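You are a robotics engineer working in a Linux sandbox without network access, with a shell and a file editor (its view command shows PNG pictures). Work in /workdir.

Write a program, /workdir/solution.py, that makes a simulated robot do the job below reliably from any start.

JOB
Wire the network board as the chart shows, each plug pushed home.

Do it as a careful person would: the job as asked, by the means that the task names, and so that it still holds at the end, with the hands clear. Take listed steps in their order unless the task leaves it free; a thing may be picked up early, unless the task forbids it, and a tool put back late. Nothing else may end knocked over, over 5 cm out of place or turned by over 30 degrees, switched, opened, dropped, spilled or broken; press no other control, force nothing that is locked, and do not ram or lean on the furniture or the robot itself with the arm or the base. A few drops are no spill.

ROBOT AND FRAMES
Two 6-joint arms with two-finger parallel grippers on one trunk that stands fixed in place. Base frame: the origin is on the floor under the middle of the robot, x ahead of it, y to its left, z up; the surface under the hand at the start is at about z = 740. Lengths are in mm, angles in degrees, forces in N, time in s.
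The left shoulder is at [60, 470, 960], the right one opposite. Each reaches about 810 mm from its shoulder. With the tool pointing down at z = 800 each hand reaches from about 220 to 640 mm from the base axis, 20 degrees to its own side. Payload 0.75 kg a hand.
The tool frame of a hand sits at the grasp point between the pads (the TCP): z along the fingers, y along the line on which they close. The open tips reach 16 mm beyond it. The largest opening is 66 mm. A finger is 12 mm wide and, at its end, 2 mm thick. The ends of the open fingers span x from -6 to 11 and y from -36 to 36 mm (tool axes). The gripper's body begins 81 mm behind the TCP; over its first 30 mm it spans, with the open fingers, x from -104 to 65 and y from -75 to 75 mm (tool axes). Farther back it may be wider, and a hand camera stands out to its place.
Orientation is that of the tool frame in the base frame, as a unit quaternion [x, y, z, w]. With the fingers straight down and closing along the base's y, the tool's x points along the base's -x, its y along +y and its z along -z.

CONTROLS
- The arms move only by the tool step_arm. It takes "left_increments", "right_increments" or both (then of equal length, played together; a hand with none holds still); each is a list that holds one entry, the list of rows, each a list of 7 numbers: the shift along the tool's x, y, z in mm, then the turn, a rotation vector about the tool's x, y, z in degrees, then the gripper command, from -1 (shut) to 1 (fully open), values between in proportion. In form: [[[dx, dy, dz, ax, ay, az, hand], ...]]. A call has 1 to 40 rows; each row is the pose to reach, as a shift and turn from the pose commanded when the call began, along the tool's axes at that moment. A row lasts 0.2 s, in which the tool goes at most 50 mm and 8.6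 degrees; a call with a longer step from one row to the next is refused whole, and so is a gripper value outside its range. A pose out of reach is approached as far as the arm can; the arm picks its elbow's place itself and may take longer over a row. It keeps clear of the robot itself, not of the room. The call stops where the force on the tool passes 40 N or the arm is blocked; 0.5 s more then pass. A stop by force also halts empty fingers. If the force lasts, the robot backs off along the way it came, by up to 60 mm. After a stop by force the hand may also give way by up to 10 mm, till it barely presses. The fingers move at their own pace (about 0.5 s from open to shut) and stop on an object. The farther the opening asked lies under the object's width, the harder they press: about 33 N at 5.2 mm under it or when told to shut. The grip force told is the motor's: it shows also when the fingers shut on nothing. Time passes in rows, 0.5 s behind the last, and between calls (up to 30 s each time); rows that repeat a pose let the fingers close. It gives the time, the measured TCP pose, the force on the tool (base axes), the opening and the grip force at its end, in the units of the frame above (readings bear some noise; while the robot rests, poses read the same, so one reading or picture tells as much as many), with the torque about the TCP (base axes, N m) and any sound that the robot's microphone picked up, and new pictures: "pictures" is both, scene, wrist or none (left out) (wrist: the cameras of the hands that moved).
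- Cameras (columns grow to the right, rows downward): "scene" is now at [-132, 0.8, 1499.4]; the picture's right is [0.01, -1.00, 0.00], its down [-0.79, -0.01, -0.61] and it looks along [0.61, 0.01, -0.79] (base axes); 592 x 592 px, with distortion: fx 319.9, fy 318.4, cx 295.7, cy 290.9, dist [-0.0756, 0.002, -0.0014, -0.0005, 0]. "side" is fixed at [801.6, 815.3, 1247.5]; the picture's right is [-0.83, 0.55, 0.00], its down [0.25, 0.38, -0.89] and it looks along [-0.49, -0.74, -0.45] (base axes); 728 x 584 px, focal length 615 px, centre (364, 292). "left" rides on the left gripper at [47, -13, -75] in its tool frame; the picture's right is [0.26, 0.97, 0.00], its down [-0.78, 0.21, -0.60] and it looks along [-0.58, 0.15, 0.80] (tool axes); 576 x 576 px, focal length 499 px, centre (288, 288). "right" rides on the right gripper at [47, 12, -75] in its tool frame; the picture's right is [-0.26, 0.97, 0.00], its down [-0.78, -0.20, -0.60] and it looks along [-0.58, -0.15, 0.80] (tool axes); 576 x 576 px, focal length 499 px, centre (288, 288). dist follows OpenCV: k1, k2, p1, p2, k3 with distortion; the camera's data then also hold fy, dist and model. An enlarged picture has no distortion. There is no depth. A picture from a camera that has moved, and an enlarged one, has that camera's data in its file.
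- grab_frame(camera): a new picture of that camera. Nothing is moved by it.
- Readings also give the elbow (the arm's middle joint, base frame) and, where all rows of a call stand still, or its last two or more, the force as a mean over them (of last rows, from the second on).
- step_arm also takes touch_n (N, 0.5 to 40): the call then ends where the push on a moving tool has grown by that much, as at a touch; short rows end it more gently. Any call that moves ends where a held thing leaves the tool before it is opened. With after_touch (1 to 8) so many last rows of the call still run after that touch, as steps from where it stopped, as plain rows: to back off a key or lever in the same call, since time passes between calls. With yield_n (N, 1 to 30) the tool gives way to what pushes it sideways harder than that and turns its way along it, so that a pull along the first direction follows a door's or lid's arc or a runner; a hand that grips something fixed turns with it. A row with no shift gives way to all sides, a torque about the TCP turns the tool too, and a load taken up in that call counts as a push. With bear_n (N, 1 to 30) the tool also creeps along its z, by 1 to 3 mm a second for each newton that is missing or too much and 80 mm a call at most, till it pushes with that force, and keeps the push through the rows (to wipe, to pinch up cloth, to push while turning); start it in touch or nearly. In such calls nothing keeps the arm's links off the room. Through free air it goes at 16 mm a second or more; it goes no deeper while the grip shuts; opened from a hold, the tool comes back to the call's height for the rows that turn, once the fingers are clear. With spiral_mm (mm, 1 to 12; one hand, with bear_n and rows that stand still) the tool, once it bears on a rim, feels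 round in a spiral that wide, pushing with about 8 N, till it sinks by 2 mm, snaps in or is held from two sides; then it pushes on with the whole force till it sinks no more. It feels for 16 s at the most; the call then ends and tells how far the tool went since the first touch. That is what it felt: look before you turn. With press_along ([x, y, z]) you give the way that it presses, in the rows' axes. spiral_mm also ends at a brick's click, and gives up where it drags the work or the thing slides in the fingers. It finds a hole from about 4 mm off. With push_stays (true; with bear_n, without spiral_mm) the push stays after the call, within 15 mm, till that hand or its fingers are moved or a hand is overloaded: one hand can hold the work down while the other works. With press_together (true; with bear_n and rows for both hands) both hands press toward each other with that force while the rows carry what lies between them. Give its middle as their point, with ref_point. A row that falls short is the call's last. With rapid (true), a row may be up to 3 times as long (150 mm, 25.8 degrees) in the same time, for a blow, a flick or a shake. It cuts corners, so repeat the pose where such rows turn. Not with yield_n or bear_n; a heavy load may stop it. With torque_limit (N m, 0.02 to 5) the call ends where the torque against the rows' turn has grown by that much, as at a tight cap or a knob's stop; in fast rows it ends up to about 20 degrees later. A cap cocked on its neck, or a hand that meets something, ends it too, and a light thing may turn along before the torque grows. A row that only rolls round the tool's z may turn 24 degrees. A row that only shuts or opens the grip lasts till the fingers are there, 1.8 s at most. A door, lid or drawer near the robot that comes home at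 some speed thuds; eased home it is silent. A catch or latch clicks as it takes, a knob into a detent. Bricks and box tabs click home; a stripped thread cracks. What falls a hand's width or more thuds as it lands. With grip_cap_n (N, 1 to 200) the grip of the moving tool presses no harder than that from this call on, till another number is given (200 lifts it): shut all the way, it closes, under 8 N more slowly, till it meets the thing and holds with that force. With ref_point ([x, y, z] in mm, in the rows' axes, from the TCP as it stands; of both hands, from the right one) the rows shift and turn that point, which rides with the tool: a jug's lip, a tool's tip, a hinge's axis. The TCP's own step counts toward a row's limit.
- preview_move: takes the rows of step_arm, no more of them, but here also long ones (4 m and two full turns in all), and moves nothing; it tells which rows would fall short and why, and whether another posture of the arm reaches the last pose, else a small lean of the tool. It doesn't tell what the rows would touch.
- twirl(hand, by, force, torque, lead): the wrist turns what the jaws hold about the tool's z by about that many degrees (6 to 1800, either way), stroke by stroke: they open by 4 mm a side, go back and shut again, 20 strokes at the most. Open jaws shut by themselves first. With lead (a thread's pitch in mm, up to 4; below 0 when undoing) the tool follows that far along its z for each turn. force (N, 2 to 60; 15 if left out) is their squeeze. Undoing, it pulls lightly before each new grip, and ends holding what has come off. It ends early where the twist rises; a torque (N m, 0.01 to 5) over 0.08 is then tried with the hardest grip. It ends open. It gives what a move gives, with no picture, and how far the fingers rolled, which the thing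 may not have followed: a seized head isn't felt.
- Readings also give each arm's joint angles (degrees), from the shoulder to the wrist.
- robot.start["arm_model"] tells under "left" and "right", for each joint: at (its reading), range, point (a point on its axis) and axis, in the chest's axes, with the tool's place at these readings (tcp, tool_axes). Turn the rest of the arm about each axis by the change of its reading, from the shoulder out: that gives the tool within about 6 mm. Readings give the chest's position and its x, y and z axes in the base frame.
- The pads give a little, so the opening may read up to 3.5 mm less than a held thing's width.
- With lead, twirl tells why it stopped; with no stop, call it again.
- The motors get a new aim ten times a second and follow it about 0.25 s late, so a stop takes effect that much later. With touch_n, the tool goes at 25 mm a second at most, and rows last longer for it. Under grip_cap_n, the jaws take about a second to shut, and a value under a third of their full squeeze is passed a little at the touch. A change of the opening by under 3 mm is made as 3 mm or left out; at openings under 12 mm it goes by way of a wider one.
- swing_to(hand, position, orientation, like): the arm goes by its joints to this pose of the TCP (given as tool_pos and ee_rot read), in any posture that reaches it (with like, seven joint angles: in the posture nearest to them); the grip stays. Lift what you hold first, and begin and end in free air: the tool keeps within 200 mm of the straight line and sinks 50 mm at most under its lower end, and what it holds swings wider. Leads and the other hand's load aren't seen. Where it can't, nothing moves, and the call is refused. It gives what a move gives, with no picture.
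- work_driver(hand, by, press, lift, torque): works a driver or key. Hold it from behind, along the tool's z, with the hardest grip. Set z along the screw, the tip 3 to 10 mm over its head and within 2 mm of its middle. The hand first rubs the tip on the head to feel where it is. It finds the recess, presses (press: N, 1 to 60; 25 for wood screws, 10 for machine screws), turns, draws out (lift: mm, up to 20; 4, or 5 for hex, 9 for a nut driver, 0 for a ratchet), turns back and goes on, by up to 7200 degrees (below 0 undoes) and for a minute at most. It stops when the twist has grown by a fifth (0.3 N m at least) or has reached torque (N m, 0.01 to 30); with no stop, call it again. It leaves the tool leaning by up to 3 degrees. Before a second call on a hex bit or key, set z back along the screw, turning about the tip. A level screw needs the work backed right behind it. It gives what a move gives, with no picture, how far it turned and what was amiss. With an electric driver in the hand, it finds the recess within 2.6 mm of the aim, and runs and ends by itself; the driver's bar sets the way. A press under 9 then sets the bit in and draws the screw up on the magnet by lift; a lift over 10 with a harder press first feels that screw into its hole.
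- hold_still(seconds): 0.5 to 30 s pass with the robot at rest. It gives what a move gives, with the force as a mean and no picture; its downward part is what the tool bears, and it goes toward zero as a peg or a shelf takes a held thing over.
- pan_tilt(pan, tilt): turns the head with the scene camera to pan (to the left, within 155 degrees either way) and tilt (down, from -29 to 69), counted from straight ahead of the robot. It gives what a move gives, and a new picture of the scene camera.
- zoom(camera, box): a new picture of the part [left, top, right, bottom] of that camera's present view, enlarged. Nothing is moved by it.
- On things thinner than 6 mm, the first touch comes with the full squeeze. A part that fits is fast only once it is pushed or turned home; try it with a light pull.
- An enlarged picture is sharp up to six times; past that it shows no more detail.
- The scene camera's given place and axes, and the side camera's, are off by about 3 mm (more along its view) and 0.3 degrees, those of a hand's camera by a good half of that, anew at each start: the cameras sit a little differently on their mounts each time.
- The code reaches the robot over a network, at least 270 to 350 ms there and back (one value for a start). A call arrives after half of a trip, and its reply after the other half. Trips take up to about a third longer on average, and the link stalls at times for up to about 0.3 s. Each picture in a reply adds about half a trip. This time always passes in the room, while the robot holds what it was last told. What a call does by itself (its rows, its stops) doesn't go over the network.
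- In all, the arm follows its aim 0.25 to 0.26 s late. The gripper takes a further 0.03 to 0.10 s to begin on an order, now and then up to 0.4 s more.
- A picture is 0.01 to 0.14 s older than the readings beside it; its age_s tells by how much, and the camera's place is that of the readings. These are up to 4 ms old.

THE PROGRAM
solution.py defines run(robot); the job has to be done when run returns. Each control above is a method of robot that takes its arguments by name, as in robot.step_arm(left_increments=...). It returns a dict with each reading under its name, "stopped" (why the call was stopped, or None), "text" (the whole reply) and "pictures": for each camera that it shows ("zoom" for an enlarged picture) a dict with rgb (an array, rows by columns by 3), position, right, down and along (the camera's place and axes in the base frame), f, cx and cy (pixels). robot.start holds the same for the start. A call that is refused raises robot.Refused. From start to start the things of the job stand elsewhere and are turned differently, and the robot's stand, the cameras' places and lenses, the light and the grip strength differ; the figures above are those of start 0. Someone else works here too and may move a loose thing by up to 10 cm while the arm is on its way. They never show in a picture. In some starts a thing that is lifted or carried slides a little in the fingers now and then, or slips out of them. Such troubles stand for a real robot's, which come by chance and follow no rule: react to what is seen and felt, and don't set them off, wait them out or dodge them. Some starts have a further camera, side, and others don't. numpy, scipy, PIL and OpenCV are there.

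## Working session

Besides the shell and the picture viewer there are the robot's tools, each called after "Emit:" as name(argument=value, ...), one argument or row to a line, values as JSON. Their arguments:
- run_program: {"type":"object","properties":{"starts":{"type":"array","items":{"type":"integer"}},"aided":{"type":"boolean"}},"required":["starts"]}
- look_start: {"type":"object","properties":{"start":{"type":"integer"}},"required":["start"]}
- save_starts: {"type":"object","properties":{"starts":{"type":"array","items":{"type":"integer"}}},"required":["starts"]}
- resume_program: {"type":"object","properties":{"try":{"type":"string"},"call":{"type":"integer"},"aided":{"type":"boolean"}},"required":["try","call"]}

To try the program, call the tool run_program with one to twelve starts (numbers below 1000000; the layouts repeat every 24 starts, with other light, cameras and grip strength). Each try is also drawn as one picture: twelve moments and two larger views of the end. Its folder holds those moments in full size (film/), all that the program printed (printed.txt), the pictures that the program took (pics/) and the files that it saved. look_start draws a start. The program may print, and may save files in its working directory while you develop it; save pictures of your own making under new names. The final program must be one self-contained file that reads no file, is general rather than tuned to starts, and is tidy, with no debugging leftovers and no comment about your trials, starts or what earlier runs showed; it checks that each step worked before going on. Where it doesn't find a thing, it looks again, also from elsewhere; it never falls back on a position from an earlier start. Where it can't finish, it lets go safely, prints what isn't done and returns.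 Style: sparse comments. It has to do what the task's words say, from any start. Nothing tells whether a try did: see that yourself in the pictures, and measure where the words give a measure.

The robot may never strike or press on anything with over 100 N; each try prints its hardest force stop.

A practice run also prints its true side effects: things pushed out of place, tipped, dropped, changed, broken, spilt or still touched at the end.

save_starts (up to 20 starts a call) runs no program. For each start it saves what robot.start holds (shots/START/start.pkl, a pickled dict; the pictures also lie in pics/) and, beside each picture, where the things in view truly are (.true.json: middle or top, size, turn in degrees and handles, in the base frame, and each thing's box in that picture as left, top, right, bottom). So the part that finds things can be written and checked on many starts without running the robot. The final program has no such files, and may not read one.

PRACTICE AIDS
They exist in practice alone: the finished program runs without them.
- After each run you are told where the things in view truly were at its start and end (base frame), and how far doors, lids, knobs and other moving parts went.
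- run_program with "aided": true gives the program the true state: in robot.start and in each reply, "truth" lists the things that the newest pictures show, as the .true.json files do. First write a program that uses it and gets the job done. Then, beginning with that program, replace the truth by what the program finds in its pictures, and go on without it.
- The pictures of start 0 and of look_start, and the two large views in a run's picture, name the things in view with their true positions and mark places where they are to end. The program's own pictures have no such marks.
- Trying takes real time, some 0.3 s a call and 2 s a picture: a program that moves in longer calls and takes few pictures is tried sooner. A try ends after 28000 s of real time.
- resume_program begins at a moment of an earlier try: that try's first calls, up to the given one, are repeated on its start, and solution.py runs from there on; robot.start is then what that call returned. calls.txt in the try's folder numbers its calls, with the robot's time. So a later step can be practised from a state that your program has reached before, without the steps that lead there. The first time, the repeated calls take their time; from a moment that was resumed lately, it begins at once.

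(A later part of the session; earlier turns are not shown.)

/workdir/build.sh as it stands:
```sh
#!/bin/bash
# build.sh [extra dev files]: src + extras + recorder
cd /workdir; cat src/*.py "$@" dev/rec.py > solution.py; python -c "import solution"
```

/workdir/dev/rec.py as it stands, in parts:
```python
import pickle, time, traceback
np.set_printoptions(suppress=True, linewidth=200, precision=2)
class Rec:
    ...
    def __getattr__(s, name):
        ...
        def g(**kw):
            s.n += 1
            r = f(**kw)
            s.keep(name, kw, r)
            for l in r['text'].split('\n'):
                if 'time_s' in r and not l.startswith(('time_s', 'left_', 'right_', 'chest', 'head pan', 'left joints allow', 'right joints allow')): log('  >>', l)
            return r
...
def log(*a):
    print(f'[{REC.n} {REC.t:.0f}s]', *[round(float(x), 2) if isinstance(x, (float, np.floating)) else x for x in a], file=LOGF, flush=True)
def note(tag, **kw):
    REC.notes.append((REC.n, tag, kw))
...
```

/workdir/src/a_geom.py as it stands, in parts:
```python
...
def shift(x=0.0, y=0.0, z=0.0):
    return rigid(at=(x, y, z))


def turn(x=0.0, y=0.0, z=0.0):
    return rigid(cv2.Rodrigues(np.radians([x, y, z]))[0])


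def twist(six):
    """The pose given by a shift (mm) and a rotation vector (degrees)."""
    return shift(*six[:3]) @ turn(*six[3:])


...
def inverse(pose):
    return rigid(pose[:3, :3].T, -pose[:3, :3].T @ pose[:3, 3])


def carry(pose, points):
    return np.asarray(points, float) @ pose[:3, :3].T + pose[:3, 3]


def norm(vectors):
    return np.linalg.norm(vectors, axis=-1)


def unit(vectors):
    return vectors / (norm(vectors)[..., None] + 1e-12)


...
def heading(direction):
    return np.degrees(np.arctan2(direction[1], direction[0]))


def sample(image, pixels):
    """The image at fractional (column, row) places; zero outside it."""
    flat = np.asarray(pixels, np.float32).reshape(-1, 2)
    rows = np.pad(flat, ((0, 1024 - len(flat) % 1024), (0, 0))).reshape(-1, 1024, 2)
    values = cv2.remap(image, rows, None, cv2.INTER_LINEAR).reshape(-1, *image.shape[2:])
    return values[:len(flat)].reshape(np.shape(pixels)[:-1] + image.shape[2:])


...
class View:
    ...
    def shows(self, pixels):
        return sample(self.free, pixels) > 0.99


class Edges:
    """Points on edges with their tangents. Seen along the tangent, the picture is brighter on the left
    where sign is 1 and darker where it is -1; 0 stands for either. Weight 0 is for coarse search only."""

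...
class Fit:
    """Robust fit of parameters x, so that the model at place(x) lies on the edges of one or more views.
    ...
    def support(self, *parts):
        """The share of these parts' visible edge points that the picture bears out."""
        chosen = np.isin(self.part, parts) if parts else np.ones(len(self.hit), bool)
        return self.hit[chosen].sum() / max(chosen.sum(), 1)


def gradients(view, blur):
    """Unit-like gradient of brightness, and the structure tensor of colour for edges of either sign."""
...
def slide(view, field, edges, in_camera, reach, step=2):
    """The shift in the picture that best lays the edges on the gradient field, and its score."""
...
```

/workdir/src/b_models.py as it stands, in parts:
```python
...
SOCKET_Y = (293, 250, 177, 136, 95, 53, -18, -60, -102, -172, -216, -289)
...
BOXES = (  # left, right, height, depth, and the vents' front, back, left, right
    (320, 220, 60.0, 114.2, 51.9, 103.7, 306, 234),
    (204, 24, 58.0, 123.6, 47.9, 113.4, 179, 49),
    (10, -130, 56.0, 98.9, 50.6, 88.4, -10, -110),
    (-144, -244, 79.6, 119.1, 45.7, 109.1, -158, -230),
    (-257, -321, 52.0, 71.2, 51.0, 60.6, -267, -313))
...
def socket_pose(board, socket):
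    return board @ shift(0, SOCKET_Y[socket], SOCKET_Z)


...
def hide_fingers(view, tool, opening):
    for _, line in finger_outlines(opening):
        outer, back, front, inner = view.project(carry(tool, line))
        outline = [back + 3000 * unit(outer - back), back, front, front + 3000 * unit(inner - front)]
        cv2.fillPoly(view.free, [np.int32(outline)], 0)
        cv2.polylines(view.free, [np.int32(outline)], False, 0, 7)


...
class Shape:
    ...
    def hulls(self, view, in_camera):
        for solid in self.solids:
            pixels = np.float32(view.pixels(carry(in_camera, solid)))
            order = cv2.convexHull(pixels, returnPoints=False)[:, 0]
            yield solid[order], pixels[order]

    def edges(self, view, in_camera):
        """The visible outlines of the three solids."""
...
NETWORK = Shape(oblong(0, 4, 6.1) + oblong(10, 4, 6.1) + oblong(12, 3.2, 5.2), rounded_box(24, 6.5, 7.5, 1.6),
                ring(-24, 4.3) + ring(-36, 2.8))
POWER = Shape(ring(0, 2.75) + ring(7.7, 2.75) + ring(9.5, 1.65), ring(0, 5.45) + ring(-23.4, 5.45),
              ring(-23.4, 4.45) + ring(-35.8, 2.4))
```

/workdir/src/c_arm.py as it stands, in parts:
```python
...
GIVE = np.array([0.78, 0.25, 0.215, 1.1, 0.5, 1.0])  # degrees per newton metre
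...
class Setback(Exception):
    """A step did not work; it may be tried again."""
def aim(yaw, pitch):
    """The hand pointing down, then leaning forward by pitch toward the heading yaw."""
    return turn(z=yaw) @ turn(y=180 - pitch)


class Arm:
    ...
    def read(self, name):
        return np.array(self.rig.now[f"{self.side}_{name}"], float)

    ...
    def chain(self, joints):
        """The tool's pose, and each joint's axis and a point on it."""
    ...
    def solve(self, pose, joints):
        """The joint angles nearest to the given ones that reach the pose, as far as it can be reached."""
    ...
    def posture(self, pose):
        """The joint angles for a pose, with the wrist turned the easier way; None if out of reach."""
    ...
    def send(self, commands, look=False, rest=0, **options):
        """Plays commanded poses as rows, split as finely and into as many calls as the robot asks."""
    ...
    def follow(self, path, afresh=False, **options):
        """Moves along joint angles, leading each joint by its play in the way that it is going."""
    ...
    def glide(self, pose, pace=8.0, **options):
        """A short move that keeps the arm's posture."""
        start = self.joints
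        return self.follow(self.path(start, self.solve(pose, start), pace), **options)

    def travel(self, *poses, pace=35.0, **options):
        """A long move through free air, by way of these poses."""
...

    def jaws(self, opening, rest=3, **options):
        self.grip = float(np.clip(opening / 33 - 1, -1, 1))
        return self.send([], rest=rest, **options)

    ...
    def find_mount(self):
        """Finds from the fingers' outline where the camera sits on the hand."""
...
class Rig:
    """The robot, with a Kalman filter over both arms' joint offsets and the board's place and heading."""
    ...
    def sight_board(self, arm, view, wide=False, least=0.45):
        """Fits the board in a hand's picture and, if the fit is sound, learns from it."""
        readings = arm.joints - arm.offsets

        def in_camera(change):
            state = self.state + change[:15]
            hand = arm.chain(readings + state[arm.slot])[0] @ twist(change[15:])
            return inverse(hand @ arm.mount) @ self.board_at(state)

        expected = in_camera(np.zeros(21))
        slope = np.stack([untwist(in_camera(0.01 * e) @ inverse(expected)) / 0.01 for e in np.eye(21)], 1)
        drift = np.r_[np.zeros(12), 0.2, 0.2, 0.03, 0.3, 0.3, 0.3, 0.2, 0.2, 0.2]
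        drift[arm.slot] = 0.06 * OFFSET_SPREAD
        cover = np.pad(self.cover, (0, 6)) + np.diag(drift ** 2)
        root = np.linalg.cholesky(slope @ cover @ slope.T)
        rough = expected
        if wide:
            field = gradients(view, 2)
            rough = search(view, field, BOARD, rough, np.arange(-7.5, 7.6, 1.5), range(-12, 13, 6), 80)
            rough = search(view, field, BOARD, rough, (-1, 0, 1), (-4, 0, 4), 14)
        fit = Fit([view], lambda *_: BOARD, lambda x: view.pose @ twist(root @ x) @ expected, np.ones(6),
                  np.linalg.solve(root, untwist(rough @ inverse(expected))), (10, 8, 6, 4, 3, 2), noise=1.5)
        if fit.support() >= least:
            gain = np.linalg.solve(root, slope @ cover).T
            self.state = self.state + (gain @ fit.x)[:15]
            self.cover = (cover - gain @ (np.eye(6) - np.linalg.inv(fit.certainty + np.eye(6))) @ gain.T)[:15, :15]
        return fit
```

View /workdir/tmp/m.png

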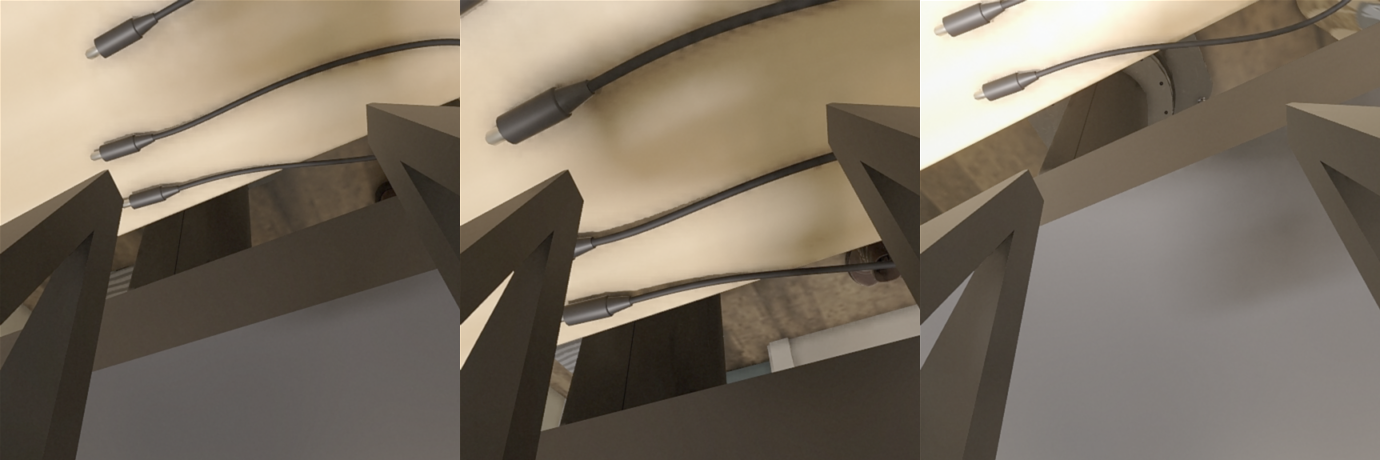

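```bash
cd /workdir
cat dev/e6.py; cut -c1-260 runs/012_start0/log.txt | head -40; cut -c1-220 runs/011_start0/log.txt | tail -22; grep -i -h ">>" runs/008_start0/log.txt | cut -c1-400 | head
```

```text
def main(rb):
    rig = resume(rb); arm = rig.right; arm.grip = -1; rig.state[:] = [0.51, 0.02, 0.25, -0.43, -0.34, -1.41, -0.31, -0.1, 0.34, 1.29, 0.81, 0.57, 516, 53, -3]
    def K(a, held):
        T, ax, pt = a.chain(a.joints); return np.cross(ax, (T @ held)[:3, 3] - pt) / 1000
    def press(a, held, q, F, look=False):
        a.send([a.chain(q - a.offsets + GIVE * (K(a, held) @ F))[0]], rest=3, look=look)
        tip = (a.chain(q)[0] @ held)[:3, 3]; lag = a.solve(a.command, q) + a.offsets - a.joints
        note('k', side=a.side, lag=lag, tau=-K(a, np.eye(4)) @ a.read('mean force') - a.chain(a.joints)[1] @ a.read('ft_torque'))
        log(np.array(F), (a.pose @ held)[:3, 3] - tip, a.read('mean force'), *(tr(rb, tip) + (rig.left.read('force'),) if look else ()))
    T = arm.pose; held = inverse(T) @ shift(*(T[:3, 3] + [22, 0, -13]))
    u = rig.board[:3, 0]
    try: arm.send([], rest=15, bear_n=30, press_along=(T[:3, :3].T @ u).tolist(), look=True)
    except Setback: pass
    log('bear', (arm.pose @ held)[:3, 3] - (T @ held)[:3, 3], arm.read('mean force'), arm.read('force'), tr(rb, T[:3, 3]))
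    try: arm.send([arm.command @ shift(-8.66, 0, 5)], touch_n=1)
    except Setback: pass
    q = arm.joints
    for f in range(-3, -25, -2):
        press(arm, held, q, f * u)
        if (arm.pose[:3, 3] - T[:3, 3]) @ u < -3.5: break
    press(arm, held, arm.joints, (0, 0, 0), True); sidezoom(rb, T[:3, 3] + [22, 0, -13])
[3 215s]   >> heard: snap
[3 215s]   >> stops so far: 2, the hardest at 40 N
[3 215s]   >> stopped in row 11 (right hand): the force on the tool passed its limit at 40 N (the readings are from after the stop); the commanded pose is now the measured one
[3 215s] bear [26.01 10.25 -5.95] [-19.87 -16.58   7.24] [6.6 8.9 1.4] ([[519.0, -38.0, 773.0], 94, [764.0, 782.0]], [([605.0, 61.0, 815.0], -93.0)])
[4 216s]   >> stops so far: 2, the hardest at 40 N
[4 216s]   >> stopped in row 1 (right hand): the force on the tool changed by as much as was asked; the commanded pose now lies on the row's line, as far along as the tool got
[5 218s]   >> stops so far: 2, the hardest at 40 N
[5 218s] [-3.    0.16 -0.  ] [-0.12  0.1  -0.03] [7.77 4.75 0.28]
[6 220s]   >> stops so far: 2, the hardest at 40 N
[6 220s] [-4.99  0.26 -0.  ] [-0.26  0.11 -0.06] [ 6.74  0.14 -1.25]
[7 221s]   >> stops so far: 2, the hardest at 40 N
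[7 221s] [-6.99  0.37 -0.  ] [-0.27  0.08 -0.06] [ 5.29 -3.8  -2.27]
[8 223s]   >> stops so far: 2, the hardest at 40 N
[8 223s] [-8.99  0.47 -0.  ] [-1.28 -0.05 -0.08] [ 6.8  -3.85 -1.21]
[9 224s]   >> stops so far: 2, the hardest at 40 N
[9 224s] [-10.98   0.58  -0.  ] [-1.28  0.08 -0.08] [13.54  2.07  0.29]
[10 226s]   >> stops so far: 2, the hardest at 40 N
[10 226s] [-12.98   0.68  -0.  ] [-1.62  0.09 -0.21] [ 9.   -5.2   0.44]
[11 228s]   >> stops so far: 2, the hardest at 40 N
[11 228s] [-14.98   0.79  -0.  ] [-1.63  0.42 -0.34] [17.98  3.04  3.  ]
[12 230s]   >> stops so far: 2, the hardest at 40 N
[12 230s] [-16.98   0.89  -0.  ] [-2.17  0.53 -0.37] [16.7  -0.8   2.98]
[13 231s]   >> stops so far: 2, the hardest at 40 N
[13 231s] [-18.97   0.99  -0.  ] [-5.02  1.49 -0.52] [13.38 -5.57  3.92]
[14 233s]   >> stops so far: 2, the hardest at 40 N
[14 233s] [-20.97   1.1   -0.  ] [-5.28  1.68 -0.58] [19.68  0.48  4.48]
[15 234s]   >> stops so far: 3, the hardest at 40 N
[15 234s]   >> stopped in row 3 (right hand): the arm was blocked; the commanded pose is now the measured one
[15 234s] Traceback (most recent call last):
  File "solution.py", line 714, in run
    try: _main(REC)
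         ~~~~~^^^^^
  File "solution.py", line 679, in main
    press(arm, held, q, f * u)
    ~~~~~^^^^^^^^^^^^^^^^^^^^^
  File "solution.py", line 666, in press
    a.send([a.chain(q - a.offsets + GIVE * (K(a, held) @ F))[0]], rest=3, look=look)
    ~~~~~~^^^^^^^^^^^^^^^^^^^^^^^^^^^^^^^^^^^^^^^^^^^^^^^^^^^^^^^^^^^^^^^^^^^^^^^^^^
  File "solution.py", line 467, in send
    raise Setback(f"the {self.side} arm was stopped: {reply['stopped']}")
[14 202s] [12  0  0] [ 1.52 -0.56  0.63] [-9.55  0.33  0.18] [[495.0, -48.0, 774.0], 90, [767.0, 782.0]] [([587.0, 50.0, 815.0], -93.0)] [13.3 -4.3 25.7]
[15 204s] [16  0  0] [ 1.78 -0.64  0.79] [-14.91  -4.17  -1.53] [[495.0, -48.0, 774.0], 90, [767.0, 782.0]] [([587.0, 50.0, 815.0], -93.0)] [13.4 -3.9 25.3]
[16 206s] [20  0  0] [ 2.38 -0.8   0.88] [-15.14  -0.63  -2.92] [[496.0, -48.0, 774.0], 90, [767.0, 782.0]] [([587.0, 50.0, 815.0], -93.0)] [12.5 -3.6 25.3]
[17 207s] [24  0  0] [ 2.92 -0.87  1.02] [-18.1    0.13  -3.37] [[497.0, -48.0, 774.0], 90, [767.0, 782.0]] [([587.0, 50.0, 815.0], -93.0)] [13.1 -3.6 24.6]
[18 209s] [28  0  0] [ 3.03 -1.    1.23] [-24.08  -2.7   -5.88] [[497.0, -48.0, 774.0], 90, [767.0, 782.0]] [([587.0, 50.0, 815.0], -93.0)] [12.7 -3.8 25.4]
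[19 211s]   >> stops so far: 1
[19 211s]   >> stopped in row 3 (right hand): the arm was blocked; the commanded pose is now the measured one
[19 211s] Traceback (most recent call last):
  File "solution.py", line 716, in run
    try: _main(REC)
         ~~~~~^^^^^
  File "solution.py", line 681, in main
    press(arm, held, q, (f, 0, 0), True)
    ~~~~~^^^^^^^^^^^^^^^^^^^^^^^^^^^^^^^
  File "solution.py", line 667, in press
    a.send([a.chain(q - a.offsets + GIVE * (K(a, held) @ F))[0]], rest=3, look=look)
    ~~~~~~^^^^^^^^^^^^^^^^^^^^^^^^^^^^^^^^^^^^^^^^^^^^^^^^^^^^^^^^^^^^^^^^^^^^^^^^^^
  File "solution.py", line 467, in send
    raise Setback(f"the {self.side} arm was stopped: {reply['stopped']}")
<run_path>.Setback: the right arm was stopped: stopped in row 3 (right hand): the arm was blocked; the commanded pose is now the measured one

[19 211s] real 69.65 cpu 0.87grep: runs/008_start0/log.txt: No such file or directory
```

```bash
cd /workdir && cat > src/d_plan.py <<'E'


# ---------------------------------------------------------------- choosing grips

PICK_OPENING = 28
PUSH_PITCHES = (30, 35, 40, 45, 25)
FINGERTIP = shift(8, 0, 16)
PLATE = np.array([[(-500, -900, 790), (179, 900, 829)]])
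BOARD_BLOCKS = np.array([[(-1, -335, -50), (139, 335, 14)], [(105, 24, -50), (139, 204, 150)],
                         [(5, 350, -50), (300, 700, 98)]]
                        + [[(0, right, -50), (depth, left, height)] for left, right, height, depth, *_ in BOXES])


def hand_points(opening):
    fingers = [(x, side * (opening / 2 + thick), z) for side in (1, -1) for z, thick, span in (
        (16, 2, (-2, 9)), (2, 8, (-7, 12)), (-12, 15, (-13, 15)), (-28, 22, (-21, 20)),
        (-45, 29, (-31, 0, 31)), (-60, 29, (-31, 0, 31))) for x in span]
    rail = [(x, y, z) for x in (-25, 28) for y in np.linspace(-76, 76, 9) for z in (-74, -100)]
    cameras = [(x, y, z) for y in (-25, 0, 25)
               for x, z in ((61, -78), (50, -72), (-118, -115), (-108, -96), (-75, -110), (-75, -140))]
    wrist = [(x, y, z) for x in (-30, 25) for y in (-30, 30) for z in (-130, -165, -200, -235)]
    return np.array(fingers + rail + cameras + wrist)


def gap_to(blocks, points):
    outside = np.maximum(blocks[:, 0] - points[:, None], points[:, None] - blocks[:, 1])
    return (norm(np.maximum(outside, 0)) + np.minimum(outside.max(-1), 0)).min()


def clearance(tool, opening, board):
    """How far the hand stays from the board, from what stands beside it and from the robot's own plate."""
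    points = carry(tool, hand_points(opening))
    return min(gap_to(PLATE, points), gap_to(BOARD_BLOCKS, carry(inverse(board), points)))


def hands_apart(tool, other):
    return cKDTree(carry(tool, hand_points(15))).query(carry(other, hand_points(15)))[0].min()


def level(pose, shape):
    """A plug's pose without its tilt and roll, the middle of its body kept in place."""
    return shift(*carry(pose, (-shape.body / 2, 0, 0))) @ turn(z=heading(pose[:3, 0])) @ shift(shape.body / 2)


def hold(shape, pitch, lean=0, depth=None):
    """The tool in the plug's frame; with no depth given, the fingertips end level with the plug's underside."""
    if depth is None:
        tilt = np.radians(pitch)
        depth = (shape.height / 2 - 5.3 * abs(np.sin(tilt))) / np.cos(tilt)
    return shift(-shape.body / 2 - 1) @ turn(x=lean) @ aim(0, pitch) @ shift(-3, 0, depth - 16)


def can_reach(arm, *tools):
    return all(arm.posture(tool) is not None for tool in tools)


def push_pitches(arm, shape, socket):
    """The pitches of the hand with which this arm can push a plug into the socket."""
    tools = {pitch: socket @ shift(30) @ hold(shape, pitch) for pitch in PUSH_PITCHES}
    return [pitch for pitch, tool in tools.items() if can_reach(arm, tool) and arm.posture(tool)[2] > 32]


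def grips(arm, shape, pose, pitches):
    """The ways (cost, pitch, lean) in which this arm can take a plug off the table, best first."""
    found, pose = [], level(pose, shape)
    for rank, pitch in enumerate(pitches):
        for lean in (0, 8, -8, 16, -16, 24, -24, 32, -32):
            tool = pose @ hold(shape, pitch, lean)
            gap = clearance(tool, PICK_OPENING, arm.rig.board)
            if gap > 2 and can_reach(arm, tool, pose @ turn(x=lean) @ shift(-20, 0, 40) @ hold(shape, pitch)):
                _, _, elbow, _, wrist, _ = arm.posture(tool)
                cost = rank + abs(lean) / 4 + max(0, 10 - gap) + max(0, 15 - abs(wrist)) / 2 + max(0, 45 - elbow) / 2
                found.append((cost, pitch, lean))
                if gap > 10:
                    break
    return sorted(found)


def brace_pose(arm, socket, pusher):
    """Where this arm's fingertips press on a box, as near to the socket as the pushing hand allows."""
    spots = [(22, y, height) for left, right, height, *_ in BOXES for y in np.arange(right + 22, left - 21, 10)]
    for spot in sorted(spots, key=lambda spot: abs(spot[1] - SOCKET_Y[socket])):
        point = carry(arm.rig.board, spot)
        yaw = heading(point - carry(arm.chest, arm.points[0]))
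        for pitch in (30, 40, 50):
            tool = shift(*point) @ aim(yaw, pitch) @ inverse(FINGERTIP)
            if ((spot[1] - SOCKET_Y[socket]) * arm.outward > 100 and hands_apart(tool, pusher) > 45
                    and clearance(shift(z=20) @ tool, 0, arm.rig.board) > 15
                    and can_reach(arm, tool) and arm.posture(tool)[2] > 40):
                return tool
    raise Setback(f"the {arm.side} hand finds no place to hold the board")
E
cat > src/e_skills.py <<'E'


# ---------------------------------------------------------------- handling plugs

def park(arm):
    here = arm.pose
    arm.travel(shift(z=max(0, 900 - here[2, 3])) @ here, shift(290, 480 * arm.outward, 1020) @ aim(0, 20), pace=40)


def settle(arm, tool, within, tries=3):
    for _ in range(tries):
        arm.glide(tool, pace=5)
        if norm(arm.pose[:3, 3] - tool[:3, 3]) < within:
            break


def locate(views, shape, guess, reach, spread, rolls=(0,), yaws=(0,)):
    """Fits a plug to hand pictures, starting within reach (pixels) of the guess in the last of them."""
    view, middle = views[-1], shift(-shape.body / 2)
    field, fits = gradients(view, 2), []
    for roll in rolls:
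        def place(x):
            return guess @ middle @ twist(x) @ turn(x=roll) @ inverse(middle)

        starts = []
        for yaw in yaws:
            in_camera = inverse(view.pose) @ place([0, 0, 0, 0, 0, yaw])
            score, moved = slide(view, field, shape.edges(view, in_camera), in_camera, reach)
            move = np.r_[moved / view.focal * (in_camera @ middle)[2, 3], 0] @ view.pose[:3, :3].T @ guess[:3, :3]
            starts.append((score, [*move, 0, 0, yaw]))
        fits.append(Fit(views, shape.edges, place, spread, max(starts)[1], (8, 6, 4, 3, 2), noise=2.5))
    best = max(fits, key=Fit.support)
    note('locate', cams=[v.pose for v in views], plug=best.pose, guess=guess, net=shape is NETWORK)  #D
    log('  locate', [round(f.support(), 2) for f in fits], [round(best.support(k), 2) for k in range(3)], len(best.hit), ypr(inverse(guess) @ best.pose))  #D
    return best


class Load:
    """A plug in an arm's fingers; `held` is its pose in the tool frame."""

    def __init__(self, arm, shape, pose):
        self.arm, self.shape, self.held = arm, shape, inverse(arm.pose) @ pose

    @property
    def pose(self):
        return self.arm.pose @ self.held

    @property
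    def pitch(self):
        return np.degrees(np.arctan2(self.held[2, 0], -self.held[0, 0]))

    @property
    def upright(self):
        """Whether the fingers hold it across the side that lies level in the socket."""
        return self.shape is POWER or 12.9 < self.arm.read("opening") < 14.8

    @property
    def roll(self):
        return 90 if self.shape is NETWORK and self.upright else 0

    def tool(self, pose):
        return pose @ inverse(self.held)

    def feel(self):
        if not self.shape.width - 2.6 < self.arm.read("opening") < self.shape.height - 0.2:
            raise Setback("the plug is not square in the fingers")

    def square(self):
        """Closing fingers centre the plug between them and turn it parallel to their pads."""
        middle = shift(-self.shape.body / 2)
        x, _, z = (self.held @ middle)[:3, 3]
        self.held = shift(x, 0, z) @ inverse(aim(0, self.pitch)) @ inverse(middle)

    def check(self, view):
        """Measures how the plug sits, allowing for a slip if need be, and masks it in the view."""
        self.feel()
        fit = locate([view], self.shape, self.pose, 6, [1, 0.3, 1, 0.3, 1, 0.3], [self.roll])
        slipped = locate([view], self.shape, self.pose, 30, [4, 0.3, 4, 0.3, 10, 0.3], [self.roll])
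        if slipped.support() > fit.support() + 0.1:
            fit = slipped
        if fit.support() < 0.35:
            raise Setback("the plug is not seen in the fingers")
        self.held = inverse(self.arm.pose) @ fit.pose @ turn(x=-self.roll)
        for _, outline in self.shape.hulls(view, inverse(view.pose) @ fit.pose):
            view.hide(outline)


def pick(arm, shape, pose, pitch, lean):
    def over(back, up):
        return level(pose, shape) @ turn(x=lean) @ shift(-back, 0, up) @ hold(shape, pitch)

    rolls = range(0, 180, 30) if shape is NETWORK else [0]
    arm.set_grip(PICK_OPENING + 8)
    views = [arm.travel(over(20, 100), over(20, 40), look=True, rest=1)]
    fit = locate(views, shape, pose, 60, [10, 10, 4, 10, 4, 12], rolls, (-12, 0, 12))
    if fit.support() < 0.45:
        raise Setback("the plug is not where it was seen")
    pose = level(fit.pose, shape)
    arm.set_grip(PICK_OPENING)
    views.append(arm.glide(over(2, 15), look=True, rest=1))
    fit = locate(views, shape, pose, 12, [3, 3, 4, 10, 5, 4], rolls)
    if fit.support() < 0.45:
        raise Setback("the plug has moved")
    pose = fit.pose
    settle(arm, over(0, 0), 1.0)
    arm.jaws(0, rest=4)
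    load = Load(arm, shape, pose)
    load.square()
    log('shut', arm.read('opening'), ypr(inverse(over(0, 0)) @ arm.pose), ypr(pose))  #D
    load.feel()
    load.check(arm.glide(over(0, 50), pace=12, afresh=True, look=True, rest=1))
    return load


def lay_down(load, pose):
    arm = load.arm
    arm.travel(shift(z=40) @ arm.pose, shift(z=70) @ load.tool(pose), shift(z=12) @ load.tool(pose), pace=25)
    load.feel()
    settle(arm, load.tool(pose), 2.0, 2)
    arm.jaws(PICK_OPENING)
    arm.glide(shift(z=50) @ arm.pose, pace=12, afresh=True)


def regrip(load, helper, pitch, way=1):
    """The other hand takes a network plug by its nose, turns it upright and hands it back."""
    arm, shape = load.arm, load.shape
    roll = 0 if load.upright else 90 * way
    meeting = shift(340, 0, 890) @ turn(z=-110 * arm.outward)
    by_nose = shift(18) @ aim(180, 90) @ shift(-3)
    arm.travel(shift(z=40) @ arm.pose, load.tool(meeting), pace=25)
    load.feel()
    pose = load.pose
    helper.set_grip(PICK_OPENING + 8)
    views = [helper.travel(pose @ shift(90, 0, 30) @ by_nose, pose @ shift(35) @ by_nose, look=True, rest=1)]
    pose = locate(views, shape, pose, 50, [5, 5, 5, 1, 2, 1.5], [load.roll]).pose @ turn(x=-load.roll)
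    helper.set_grip(PICK_OPENING)
    views.append(helper.glide(pose @ shift(12) @ by_nose, look=True, rest=1))
    fit = locate(views, shape, pose, 12, [3, 3, 3, 1, 1, 1], [load.roll])
    if fit.support() < 0.35:
        raise Setback("the other hand does not see the plug")
    pose = fit.pose @ turn(x=-load.roll)
    settle(helper, pose @ by_nose, 1.0)
    between = pose @ inverse(load.pose)
    helper.jaws(0, rest=4)
    log('nose', helper.read('opening'), ypr(inverse(pose @ by_nose) @ helper.pose), arm.joints, helper.joints)  #D
    if helper.read("opening") < 4:
        raise Setback("the other hand missed the plug's nose")
    in_helper = inverse(helper.pose) @ between @ load.pose
    arm.jaws(PICK_OPENING + 8)
    steps = np.linspace(0, 1, 13)[1:]
    path = [helper.joints]
    for share in (1 - np.cos(np.pi * steps)) / 2:
        path.append(helper.solve(pose @ turn(x=roll * share) @ inverse(in_helper), path[-1]))
    helper.follow(path[1:])
    pose = inverse(between) @ helper.pose @ in_helper @ turn(x=-roll)
    by_body = hold(shape, pitch, depth=10)
    views = [arm.glide(pose @ shift(-4, 0, 16) @ by_body, look=True, rest=1)]
    pose = locate(views, shape, pose, 30, [3, 3, 3, 2, 2, 2], [90]).pose @ turn(x=-90)
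    views.append(arm.glide(pose @ by_body, look=True, rest=1))
    fit = locate(views, shape, pose, 8, [2, 2, 2, 2, 2, 2], [90])
    pose = fit.pose @ turn(x=-90)
    settle(arm, pose @ by_body, 1.2, 2)
    arm.jaws(0, rest=4)
    load = Load(arm, shape, pose)
    load.square()
    log('regrip', arm.read('opening'), ypr(inverse(pose @ by_body) @ arm.pose), helper.joints)  #D
    helper.jaws(PICK_OPENING)
    helper.glide(helper.pose @ shift(z=-70), pace=20, afresh=True)
    load.feel()
    return load


class Press:
    """Presses by commanding each soft joint beyond where it stands, as far as its share of the force asks."""

    def __init__(self, arm, point):
        self.arm, self.joints = arm, arm.joints
        _, axes, points = arm.chain(self.joints)
        self.levers = np.cross(axes, point - points) / 1000

    def command(self, force, joints=None):
        joints = self.joints if joints is None else joints
        return self.arm.chain(joints - self.arm.offsets + np.clip(GIVE * (self.levers @ force), -7, 7))[0]


def brace(arm, tool):
    """Sets the shut fingertips on a box and holds the board down."""
    arm.set_grip(0)
    arm.travel(shift(z=70) @ tool, shift(z=10) @ tool)
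    try:
        arm.glide(shift(z=-20) @ tool, pace=3, touch_n=5)
    except Setback:
        pass
    log('brace', (arm.pose - tool)[:3, 3], carry(inverse(arm.rig.board), tool[:3, 3]), arm.joints)  #D
    press = Press(arm, (arm.pose @ FINGERTIP)[:3, 3])
    arm.send([press.command((0, 0, -force)) for force in (7, 14, 21, 27)])
    return press


def line_up(load, socket):
    """Brings the plug's nose before the socket; gives the socket's pose as this hand sees it."""
    arm, rig = load.arm, load.arm.rig
    target = socket_pose(rig.board, socket)
    for gap, rise in ((30, 20), (10, 0), (4, 0)):
        view = arm.glide(load.tool(target @ shift(-load.shape.nose - gap, 0, rise)), look=True, rest=1)
        load.check(view)
        before = inverse(target) @ load.pose  #D
        fit = rig.sight_board(arm, view, wide=gap > 20)
        target = socket_pose(fit.pose, socket)
        log('board', fit.support(), fit.support(socket), (fit.part == socket).sum(), ypr(before), ypr(inverse(target) @ load.pose))  #D
        note('ins', cam=arm.pose @ arm.mount, plug=load.pose @ turn(x=load.roll), board=fit.pose, net=load.shape is NETWORK)  #D
        if fit.support(socket) < 0.4:
            raise Setback("the socket is not seen")
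    settle(arm, load.tool(target @ shift(-load.shape.nose - 2)), 0.7, 4)
    return target
E
python - <<'E'
import re
p='/workdir/src/a_geom.py'; s=open(p).read()
s=s.replace('''        return sample(self.free, pixels) > 0.99
''','''        return sample(self.free, pixels) > 0.99

    def hide(self, outline):
        cv2.fillPoly(self.free, [np.int32(outline)], 0)
        cv2.polylines(self.free, [np.int32(outline)], True, 0, 6)
''');open(p,'w').write(s)
p='/workdir/src/b_models.py'; s=open(p).read()
s=s.replace('''        outline = [back + 3000 * unit(outer - back), back, front, front + 3000 * unit(inner - front)]
        cv2.fillPoly(view.free, [np.int32(outline)], 0)
        cv2.polylines(view.free, [np.int32(outline)], False, 0, 7)
''','''        view.hide([back + 3000 * unit(outer - back), back, front, front + 3000 * unit(inner - front)])
''');open(p,'w').write(s)
p='/workdir/src/c_arm.py'; s=open(p).read()
s=s.replace('''    def jaws(self, opening, rest=3, **options):
        self.grip = float(np.clip(opening / 33 - 1, -1, 1))
''','''    def set_grip(self, opening):
        self.grip = float(np.clip(opening / 33 - 1, -1, 1))

    def jaws(self, opening, rest=3, **options):
        self.set_grip(opening)
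''')
s=s.replace('''[:15, :15]
        return fit''','''[:15, :15]
            fit.pose = arm.pose @ arm.mount @ inverse(view.pose) @ fit.pose
        return fit''');open(p,'w').write(s)
p='/workdir/dev/rec.py'; s=open(p).read()
s=s.replace("'right joints allow'","'right joints allow', 'stops so far'")
s=s.replace("def note(","def ypr(P): return np.r_[P[:3, 3], Rotation.from_matrix(P[:3, :3]).as_euler('ZYX', degrees=True)].round(1)\ndef note(")
s=s.replace("precision=2)","precision=2, legacy='1.25')")
open(p,'w').write(s)
E
cat > dev/e8.py <<'E'


def setup(rb):
    rig = Rig(rb)
    b = [t for t in rb.start['truth'] if t['name'] == 'network board'][0]
    B = shift(*b['centre'][:2], 740) @ turn(z=b['yaw'] + 90) @ shift(-69)
    rig.state[12:] = *B[:2, 3], b['yaw'] + 90
    for arm in rig.arms[::-1]:
        s = arm.outward
        for k, (p, y, pt) in enumerate([((-100, 200, 110), 0, 25), ((-100, 270, 110), -30, 25), ((-70, 90, 80), 10, 30)]):
            v = arm.travel(rig.board @ shift(p[0], p[1] * s, p[2]) @ aim(y * s, pt), look=True, rest=1)
            if k == 0:
                ok = arm.find_mount(); v = arm.view(rig.now['pictures'][arm.side])
            f = rig.sight_board(arm, v, wide=True); log(arm.side, ok, f.support(), arm.offsets, rig.state[12:])
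        park(arm)
    return rig
def lead_truth(rb, name, n=0):
    T = rb.grab_frame(camera='scene')['truth']
    i = [i for i, t in enumerate(T) if t['name'].startswith(name)][n]; o = []
    for t in T[i + 1:i + 3]:
        if 'plug' not in t['name']: break
        c = np.array(t['centre']); e = min((np.array(k) for k in T[i]['corners']), key=lambda k: norm(k - c))
        o.append(shift(*c) @ turn(z=heading(c - e)) @ shift(13))
    return sorted(o, key=lambda P: -P[0, 3])
def tr(rb, p): return min(([t['centre'], t['tilt']] for t in rb.truth if 'plug' in t['name']), key=lambda t: norm(t[0] - p), default=0), [(t['centre'][:2], t['yaw']) for t in rb.truth if 'board' in t['name']]
def insert(rb, load, other, socket):
    arm, rig = load.arm, load.arm.rig
    So = socket_pose(rig.board, socket)
    arm.travel(shift(z=25) @ arm.pose, load.tool(So @ shift(-70, 0, 45)), pace=25)
    hold_ = brace(other, brace_pose(other, socket, load.tool(So)))
    So = line_up(load, socket); u = So[:3, 0]
    log('READY', socket, ypr(inverse(So) @ load.pose), load.pitch, arm.joints); note('ready', state=rig.state, So=So, held=load.held, cmd=[a.command for a in rig.arms], hj=hold_.joints, hl=hold_.levers, mounts=[a.mount for a in rig.arms], socket=socket, side=arm.side)
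    arm.glide(load.tool(So @ shift(-load.shape.nose + 4)), pace=2); log('in', ypr(inverse(So) @ load.pose))
    press = Press(arm, So[:3, 3])
    try:
        for f in (3, 6, 9, 12, 15, 18, 21, 24, 27, 30, 33):
            if f in (9, 18, 27): other.send([hold_.command((0, 0, -27) - u * f * .6)])
            d = min(3, (inverse(So) @ load.pose)[0, 3]); q = arm.solve(load.tool(So @ shift(d)), press.joints)
            arm.send([press.command(u * f, q)], rest=2, look=f in (6, 21, 33))
            log('push', f, ypr(inverse(So) @ load.pose), arm.read('mean force'), *(tr(rb, So[:3, 3]) if f in (6, 21, 33) else ()))
            if 'snap' in rig.now['text'] or 'click' in rig.now['text']: break
    except Setback: pass
    other.send([hold_.command((0, 0, -27))]); arm.glide(arm.pose, afresh=True, rest=1, look=True); log('end', ypr(inverse(So) @ load.pose), tr(rb, So[:3, 3]))
    arm.jaws(30); v = arm.glide(shift(-15, 0, 40) @ arm.pose, afresh=True, look=True, rest=1)
    other.glide(shift(z=30) @ other.pose, afresh=True)
    rig.cover[12:, 12:] += np.diag([25, 25, 1]); rig.sight_board(arm, v, wide=True)
    park(other); park(arm)
def main(rb):
    rig = setup(rb); L, R = rig.arms
    for name, k, S, arm, other, socket in (('black', 0, POWER, R, L, 8), ('blue', 0, NETWORK, L, R, 2)):
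        try:
            P = lead_truth(rb, name)[k]; pp = push_pitches(arm, S, socket_pose(rig.board, socket)); g = grips(arm, S, P, pp); log('=====', name, socket, ypr(P), pp, g[:2])
            load = pick(arm, S, P, *g[0][1:])
            if S is NETWORK: load = regrip(load, other, pp[0], 1 if rig.state[13] > 0 else -1)
            insert(rb, load, other, socket)
        except Setback as e:
            log('SETBACK', e); arm.jaws(30); other.jaws(30); park(other); park(arm)
E
./build.sh dev/e8.py
```

```text
(no output)
```

Emit:
run_program(
  starts=[0,1,4,7],
  aided=true,
)

```text
start 0: the program ran to its end; ended at 153 s after 38 calls; force stops 1, the hardest at 43 N; side effects: none; picture: runs/014_start0/film.png
truly, at the start (base frame, mm): network board middle [573.0, 51.0, 815.0], turned -91.0 degrees; blue network lead middle [466.0, 281.0, 751.0]; network plug middle [435.0, 409.0, 747.0], turned 36.0 degrees; network plug middle [475.0, 414.0, 747.0], turned 30.0 degrees; yellow network lead middle [318.0, 265.0, 753.0]; network plug middle [348.0, 394.0, 747.0], turned 10.0 degrees; network plug middle [386.0, 380.0, 747.0], turned 1.0 degrees; green network lead middle [291.0, 258.0, 746.0]; network plug middle [242.0, 380.0, 748.0], turned 46.0 degrees; network plug middle [281.0, 391.0, 747.0], turned 49.0 degrees; black power lead middle [337.0, -278.0, 743.0]; power plug middle [323.0, -148.0, 745.0], turned 0.0 degrees; power plug middle [363.0, -148.0, 745.0], turned 0.0 degrees; black power lead middle [227.0, -236.0, 742.0]; power plug middle [229.0, -105.0, 745.0], turned -7.0 degrees; power plug middle [269.0, -110.0, 745.0], turned -7.0 degrees
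truly, at the end (base frame, mm): network board middle [573.0, 51.0, 815.0], turned -91.0 degrees; blue network lead middle [465.0, 281.0, 751.0]; network plug middle [433.0, 410.0, 747.0], turned 37.0 degrees; network plug middle [475.0, 414.0, 747.0], turned 31.0 degrees; yellow network lead middle [318.0, 265.0, 753.0]; network plug middle [348.0, 394.0, 747.0], turned 10.0 degrees; network plug middle [386.0, 380.0, 747.0], turned 1.0 degrees; green network lead middle [291.0, 258.0, 746.0]; network plug middle [242.0, 380.0, 748.0], turned 46.0 degrees; network plug middle [281.0, 391.0, 747.0], turned 49.0 degrees; black power lead middle [390.0, -218.0, 743.0]; power plug middle [309.0, -128.0, 746.0], turned 8.0 degrees; power plug middle [431.0, -62.0, 746.0], turned -18.0 degrees; black power lead middle [227.0, -236.0, 742.0]; power plug middle [229.0, -105.0, 745.0], turned -7.0 degrees; power plug middle [269.0, -110.0, 745.0], turned -7.0 degrees

start 1: the program ran to its end; ended at 171 s after 44 calls; force stops 0; side effects: sd leaflet is still touched; picture: runs/014_start1/film.png
truly, at the start (base frame, mm): network board middle [591.0, 61.0, 815.0], turned -91.0 degrees; blue network lead middle [404.0, 162.0, 745.0]; network plug middle [411.0, 292.0, 748.0], turned -99.0 degrees; network plug middle [435.0, 291.0, 747.0], turned 13.0 degrees; yellow network lead middle [372.0, 247.0, 749.0]; network plug middle [343.0, 377.0, 747.0], turned 34.0 degrees; network plug middle [383.0, 381.0, 747.0], turned -17.0 degrees; green network lead middle [330.0, 208.0, 754.0]; network plug middle [244.0, 309.0, 748.0], turned 117.0 degrees; network plug middle [278.0, 329.0, 747.0], turned 47.0 degrees; black power lead middle [337.0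, -278.0, 743.0]; power plug middle [323.0, -148.0, 745.0], turned 0.0 degrees; power plug middle [363.0, -148.0, 745.0], turned 0.0 degrees; black power lead middle [258.0, -232.0, 743.0]; power plug middle [234.0, -104.0, 745.0], turned 4.0 degrees; power plug middle [274.0, -101.0, 745.0], turned 5.0 degrees
truly, at the end (base frame, mm): network board middle [591.0, 61.0, 815.0], turned -91.0 degrees; blue network lead middle [369.0, 147.0, 747.0]; network plug middle [382.0, 295.0, 750.0], turned -94.0 degrees; network plug middle [488.0, 54.0, 749.0], turned 150.0 degrees; yellow network lead middle [370.0, 247.0, 747.0]; network plug middle [341.0, 376.0, 749.0], turned 12.0 degrees; network plug middle [382.0, 381.0, 748.0], turned 6.0 degrees; green network lead middle [327.0, 205.0, 746.0]; network plug middle [235.0, 302.0, 751.0], turned 41.0 degrees; network plug middle [272.0, 326.0, 750.0], turned 31.0 degrees; black power lead middle [392.0, -188.0, 743.0]; power plug middle [298.0, -115.0, 746.0], turned 14.0 degrees; power plug middle [465.0, -32.0, 746.0], turned -44.0 degrees; black power lead middle [258.0, -232.0, 743.0]; power plug middle [234.0, -104.0, 745.0], turned 4.0 degrees; power plug middle [274.0, -101.0, 745.0], turned 5.0 degrees

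    log('SETBACK', e); arm.jaws(30); other.jaws(30); park(other); park(arm)
                                                     ~~~~^^^^^^^
  File "solution.py", line 673, in park
    arm.travel(shift(z=max(0, 900 - here[2, 3])) @ here, shift(290, 480 * arm.outward, 1020) @ aim(0, 20), pace=40)
    ~~~~~~~~~~^^^^^^^^^^^^^^^^^^^^^^^^^^^^^^^^^^^^^^^^^^^^^^^^^^^^^^^^^^^^^^^^^^^^^^^^^^^^^^^^^^^^^^^^^^^^^^^^^^^^^
  File "solution.py", line 494, in travel
    raise Setback(f"the {self.side} arm cannot reach {pose[:3, 3].round()}")
<run_path>.Setback: the right arm cannot reach [ 195. -272.  926.]

start 4: the program ran to its end; ended at 164 s after 41 calls; force stops 0; side effects: none; picture: runs/014_start4/film.png
truly, at the start (base frame, mm): network board middle [584.0, -21.0, 815.0], turned -92.0 degrees; blue network lead middle [412.0, 175.0, 745.0]; network plug middle [392.0, 306.0, 747.0], turned -13.0 degrees; network plug middle [432.0, 306.0, 747.0], turned 22.0 degrees; yellow network lead middle [364.0, 257.0, 753.0]; network plug middle [333.0, 386.0, 747.0], turned 38.0 degrees; network plug middle [372.0, 391.0, 747.0], turned 17.0 degrees; green network lead middle [289.0, 228.0, 751.0]; network plug middle [246.0, 353.0, 748.0], turned 41.0 degrees; network plug middle [285.0, 361.0, 747.0], turned 33.0 degrees; black power lead middle [347.0, -276.0, 743.0]; power plug middle [324.0, -148.0, 745.0], turned 4.0 degrees; power plug middle [364.0, -145.0, 745.0], turned 4.0 degrees; black power lead middle [263.0, -236.0, 743.0]; power plug middle [245.0, -107.0, 745.0], turned 2.0 degrees; power plug middle [285.0, -106.0, 745.0], turned 2.0 degrees
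truly, at the end (base frame, mm): network board middle [584.0, -21.0, 815.0], turned -92.0 degrees; blue network lead middle [387.0, 85.0, 745.0]; network plug middle [400.0, 307.0, 747.0], turned -19.0 degrees; network plug middle [435.0, -121.0, 750.0], turned 158.0 degrees; yellow network lead middle [367.0, 258.0, 753.0]; network plug middle [333.0, 386.0, 747.0], turned 38.0 degrees; network plug middle [373.0, 391.0, 747.0], turned 27.0 degrees; green network lead middle [289.0, 228.0, 751.0]; network plug middle [246.0, 353.0, 748.0], turned 41.0 degrees; network plug middle [285.0, 361.0, 747.0], turned 33.0 degrees; black power lead middle [366.0, -249.0, 743.0]; power plug middle [321.0, -143.0, 746.0], turned -11.0 degrees; power plug middle [458.0, -114.0, 746.0], turned -42.0 degrees; black power lead middle [263.0, -236.0, 743.0]; power plug middle [245.0, -107.0, 745.0], turned 2.0 degrees; power plug middle [285.0, -106.0, 745.0], turned 2.0 degrees

    log('SETBACK', e); arm.jaws(30); other.jaws(30); park(other); park(arm)
                                                     ~~~~^^^^^^^
  File "solution.py", line 673, in park
    arm.travel(shift(z=max(0, 900 - here[2, 3])) @ here, shift(290, 480 * arm.outward, 1020) @ aim(0, 20), pace=40)
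    ~~~~~~~~~~^^^^^^^^^^^^^^^^^^^^^^^^^^^^^^^^^^^^^^^^^^^^^^^^^^^^^^^^^^^^^^^^^^^^^^^^^^^^^^^^^^^^^^^^^^^^^^^^^^^^^
  File "solution.py", line 494, in travel
    raise Setback(f"the {self.side} arm cannot reach {pose[:3, 3].round()}")
<run_path>.Setback: the right arm cannot reach [ 206. -245.  900.]

start 7: the program ran to its end; ended at 153 s after 38 calls; force stops 1, the hardest at 41 N; side effects: none; picture: runs/014_start7/film.png
truly, at the start (base frame, mm): network board middle [580.0, -76.0, 815.0], turned -89.0 degrees; blue network lead middle [400.0, 241.0, 745.0]; network plug middle [404.0, 374.0, 747.0], turned -15.0 degrees; network plug middle [443.0, 367.0, 747.0], turned 9.0 degrees; yellow network lead middle [393.0, 120.0, 750.0]; network plug middle [331.0, 237.0, 748.0], turned 50.0 degrees; network plug middle [367.0, 251.0, 748.0], turned 21.0 degrees; green network lead middle [232.0, 184.0, 751.0]; network plug middle [252.0, 315.0, 747.0], turned 14.0 degrees; network plug middle [290.0, 304.0, 747.0], turned 7.0 degrees; black power lead middle [337.0, -328.0, 743.0]; power plug middle [323.0, -198.0, 745.0], turned 0.0 degrees; power plug middle [363.0, -198.0, 745.0], turned 0.0 degrees; black power lead middle [270.0, -224.0, 743.0]; power plug middle [233.0, -99.0, 745.0], turned 10.0 degrees; power plug middle [273.0, -92.0, 745.0], turned 10.0 degrees
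truly, at the end (base frame, mm): network board middle [580.0, -76.0, 815.0], turned -89.0 degrees; blue network lead middle [400.0, 241.0, 745.0]; network plug middle [404.0, 374.0, 747.0], turned -15.0 degrees; network plug middle [443.0, 367.0, 747.0], turned 9.0 degrees; yellow network lead middle [393.0, 120.0, 750.0]; network plug middle [331.0, 237.0, 748.0], turned 50.0 degrees; network plug middle [367.0, 251.0, 748.0], turned 21.0 degrees; green network lead middle [232.0, 184.0, 751.0]; network plug middle [252.0, 315.0, 747.0], turned 14.0 degrees; network plug middle [290.0, 304.0, 747.0], turned 7.0 degrees; black power lead middle [370.0, -313.0, 744.0]; power plug middle [322.0, -197.0, 746.0], turned -5.0 degrees; power plug middle [448.0, -177.0, 746.0], turned -26.0 degrees; black power lead middle [270.0, -224.0, 743.0]; power plug middle [233.0, -99.0, 745.0], turned 10.0 degrees; power plug middle [273.0, -92.0, 745.0], turned 10.0 degrees
```

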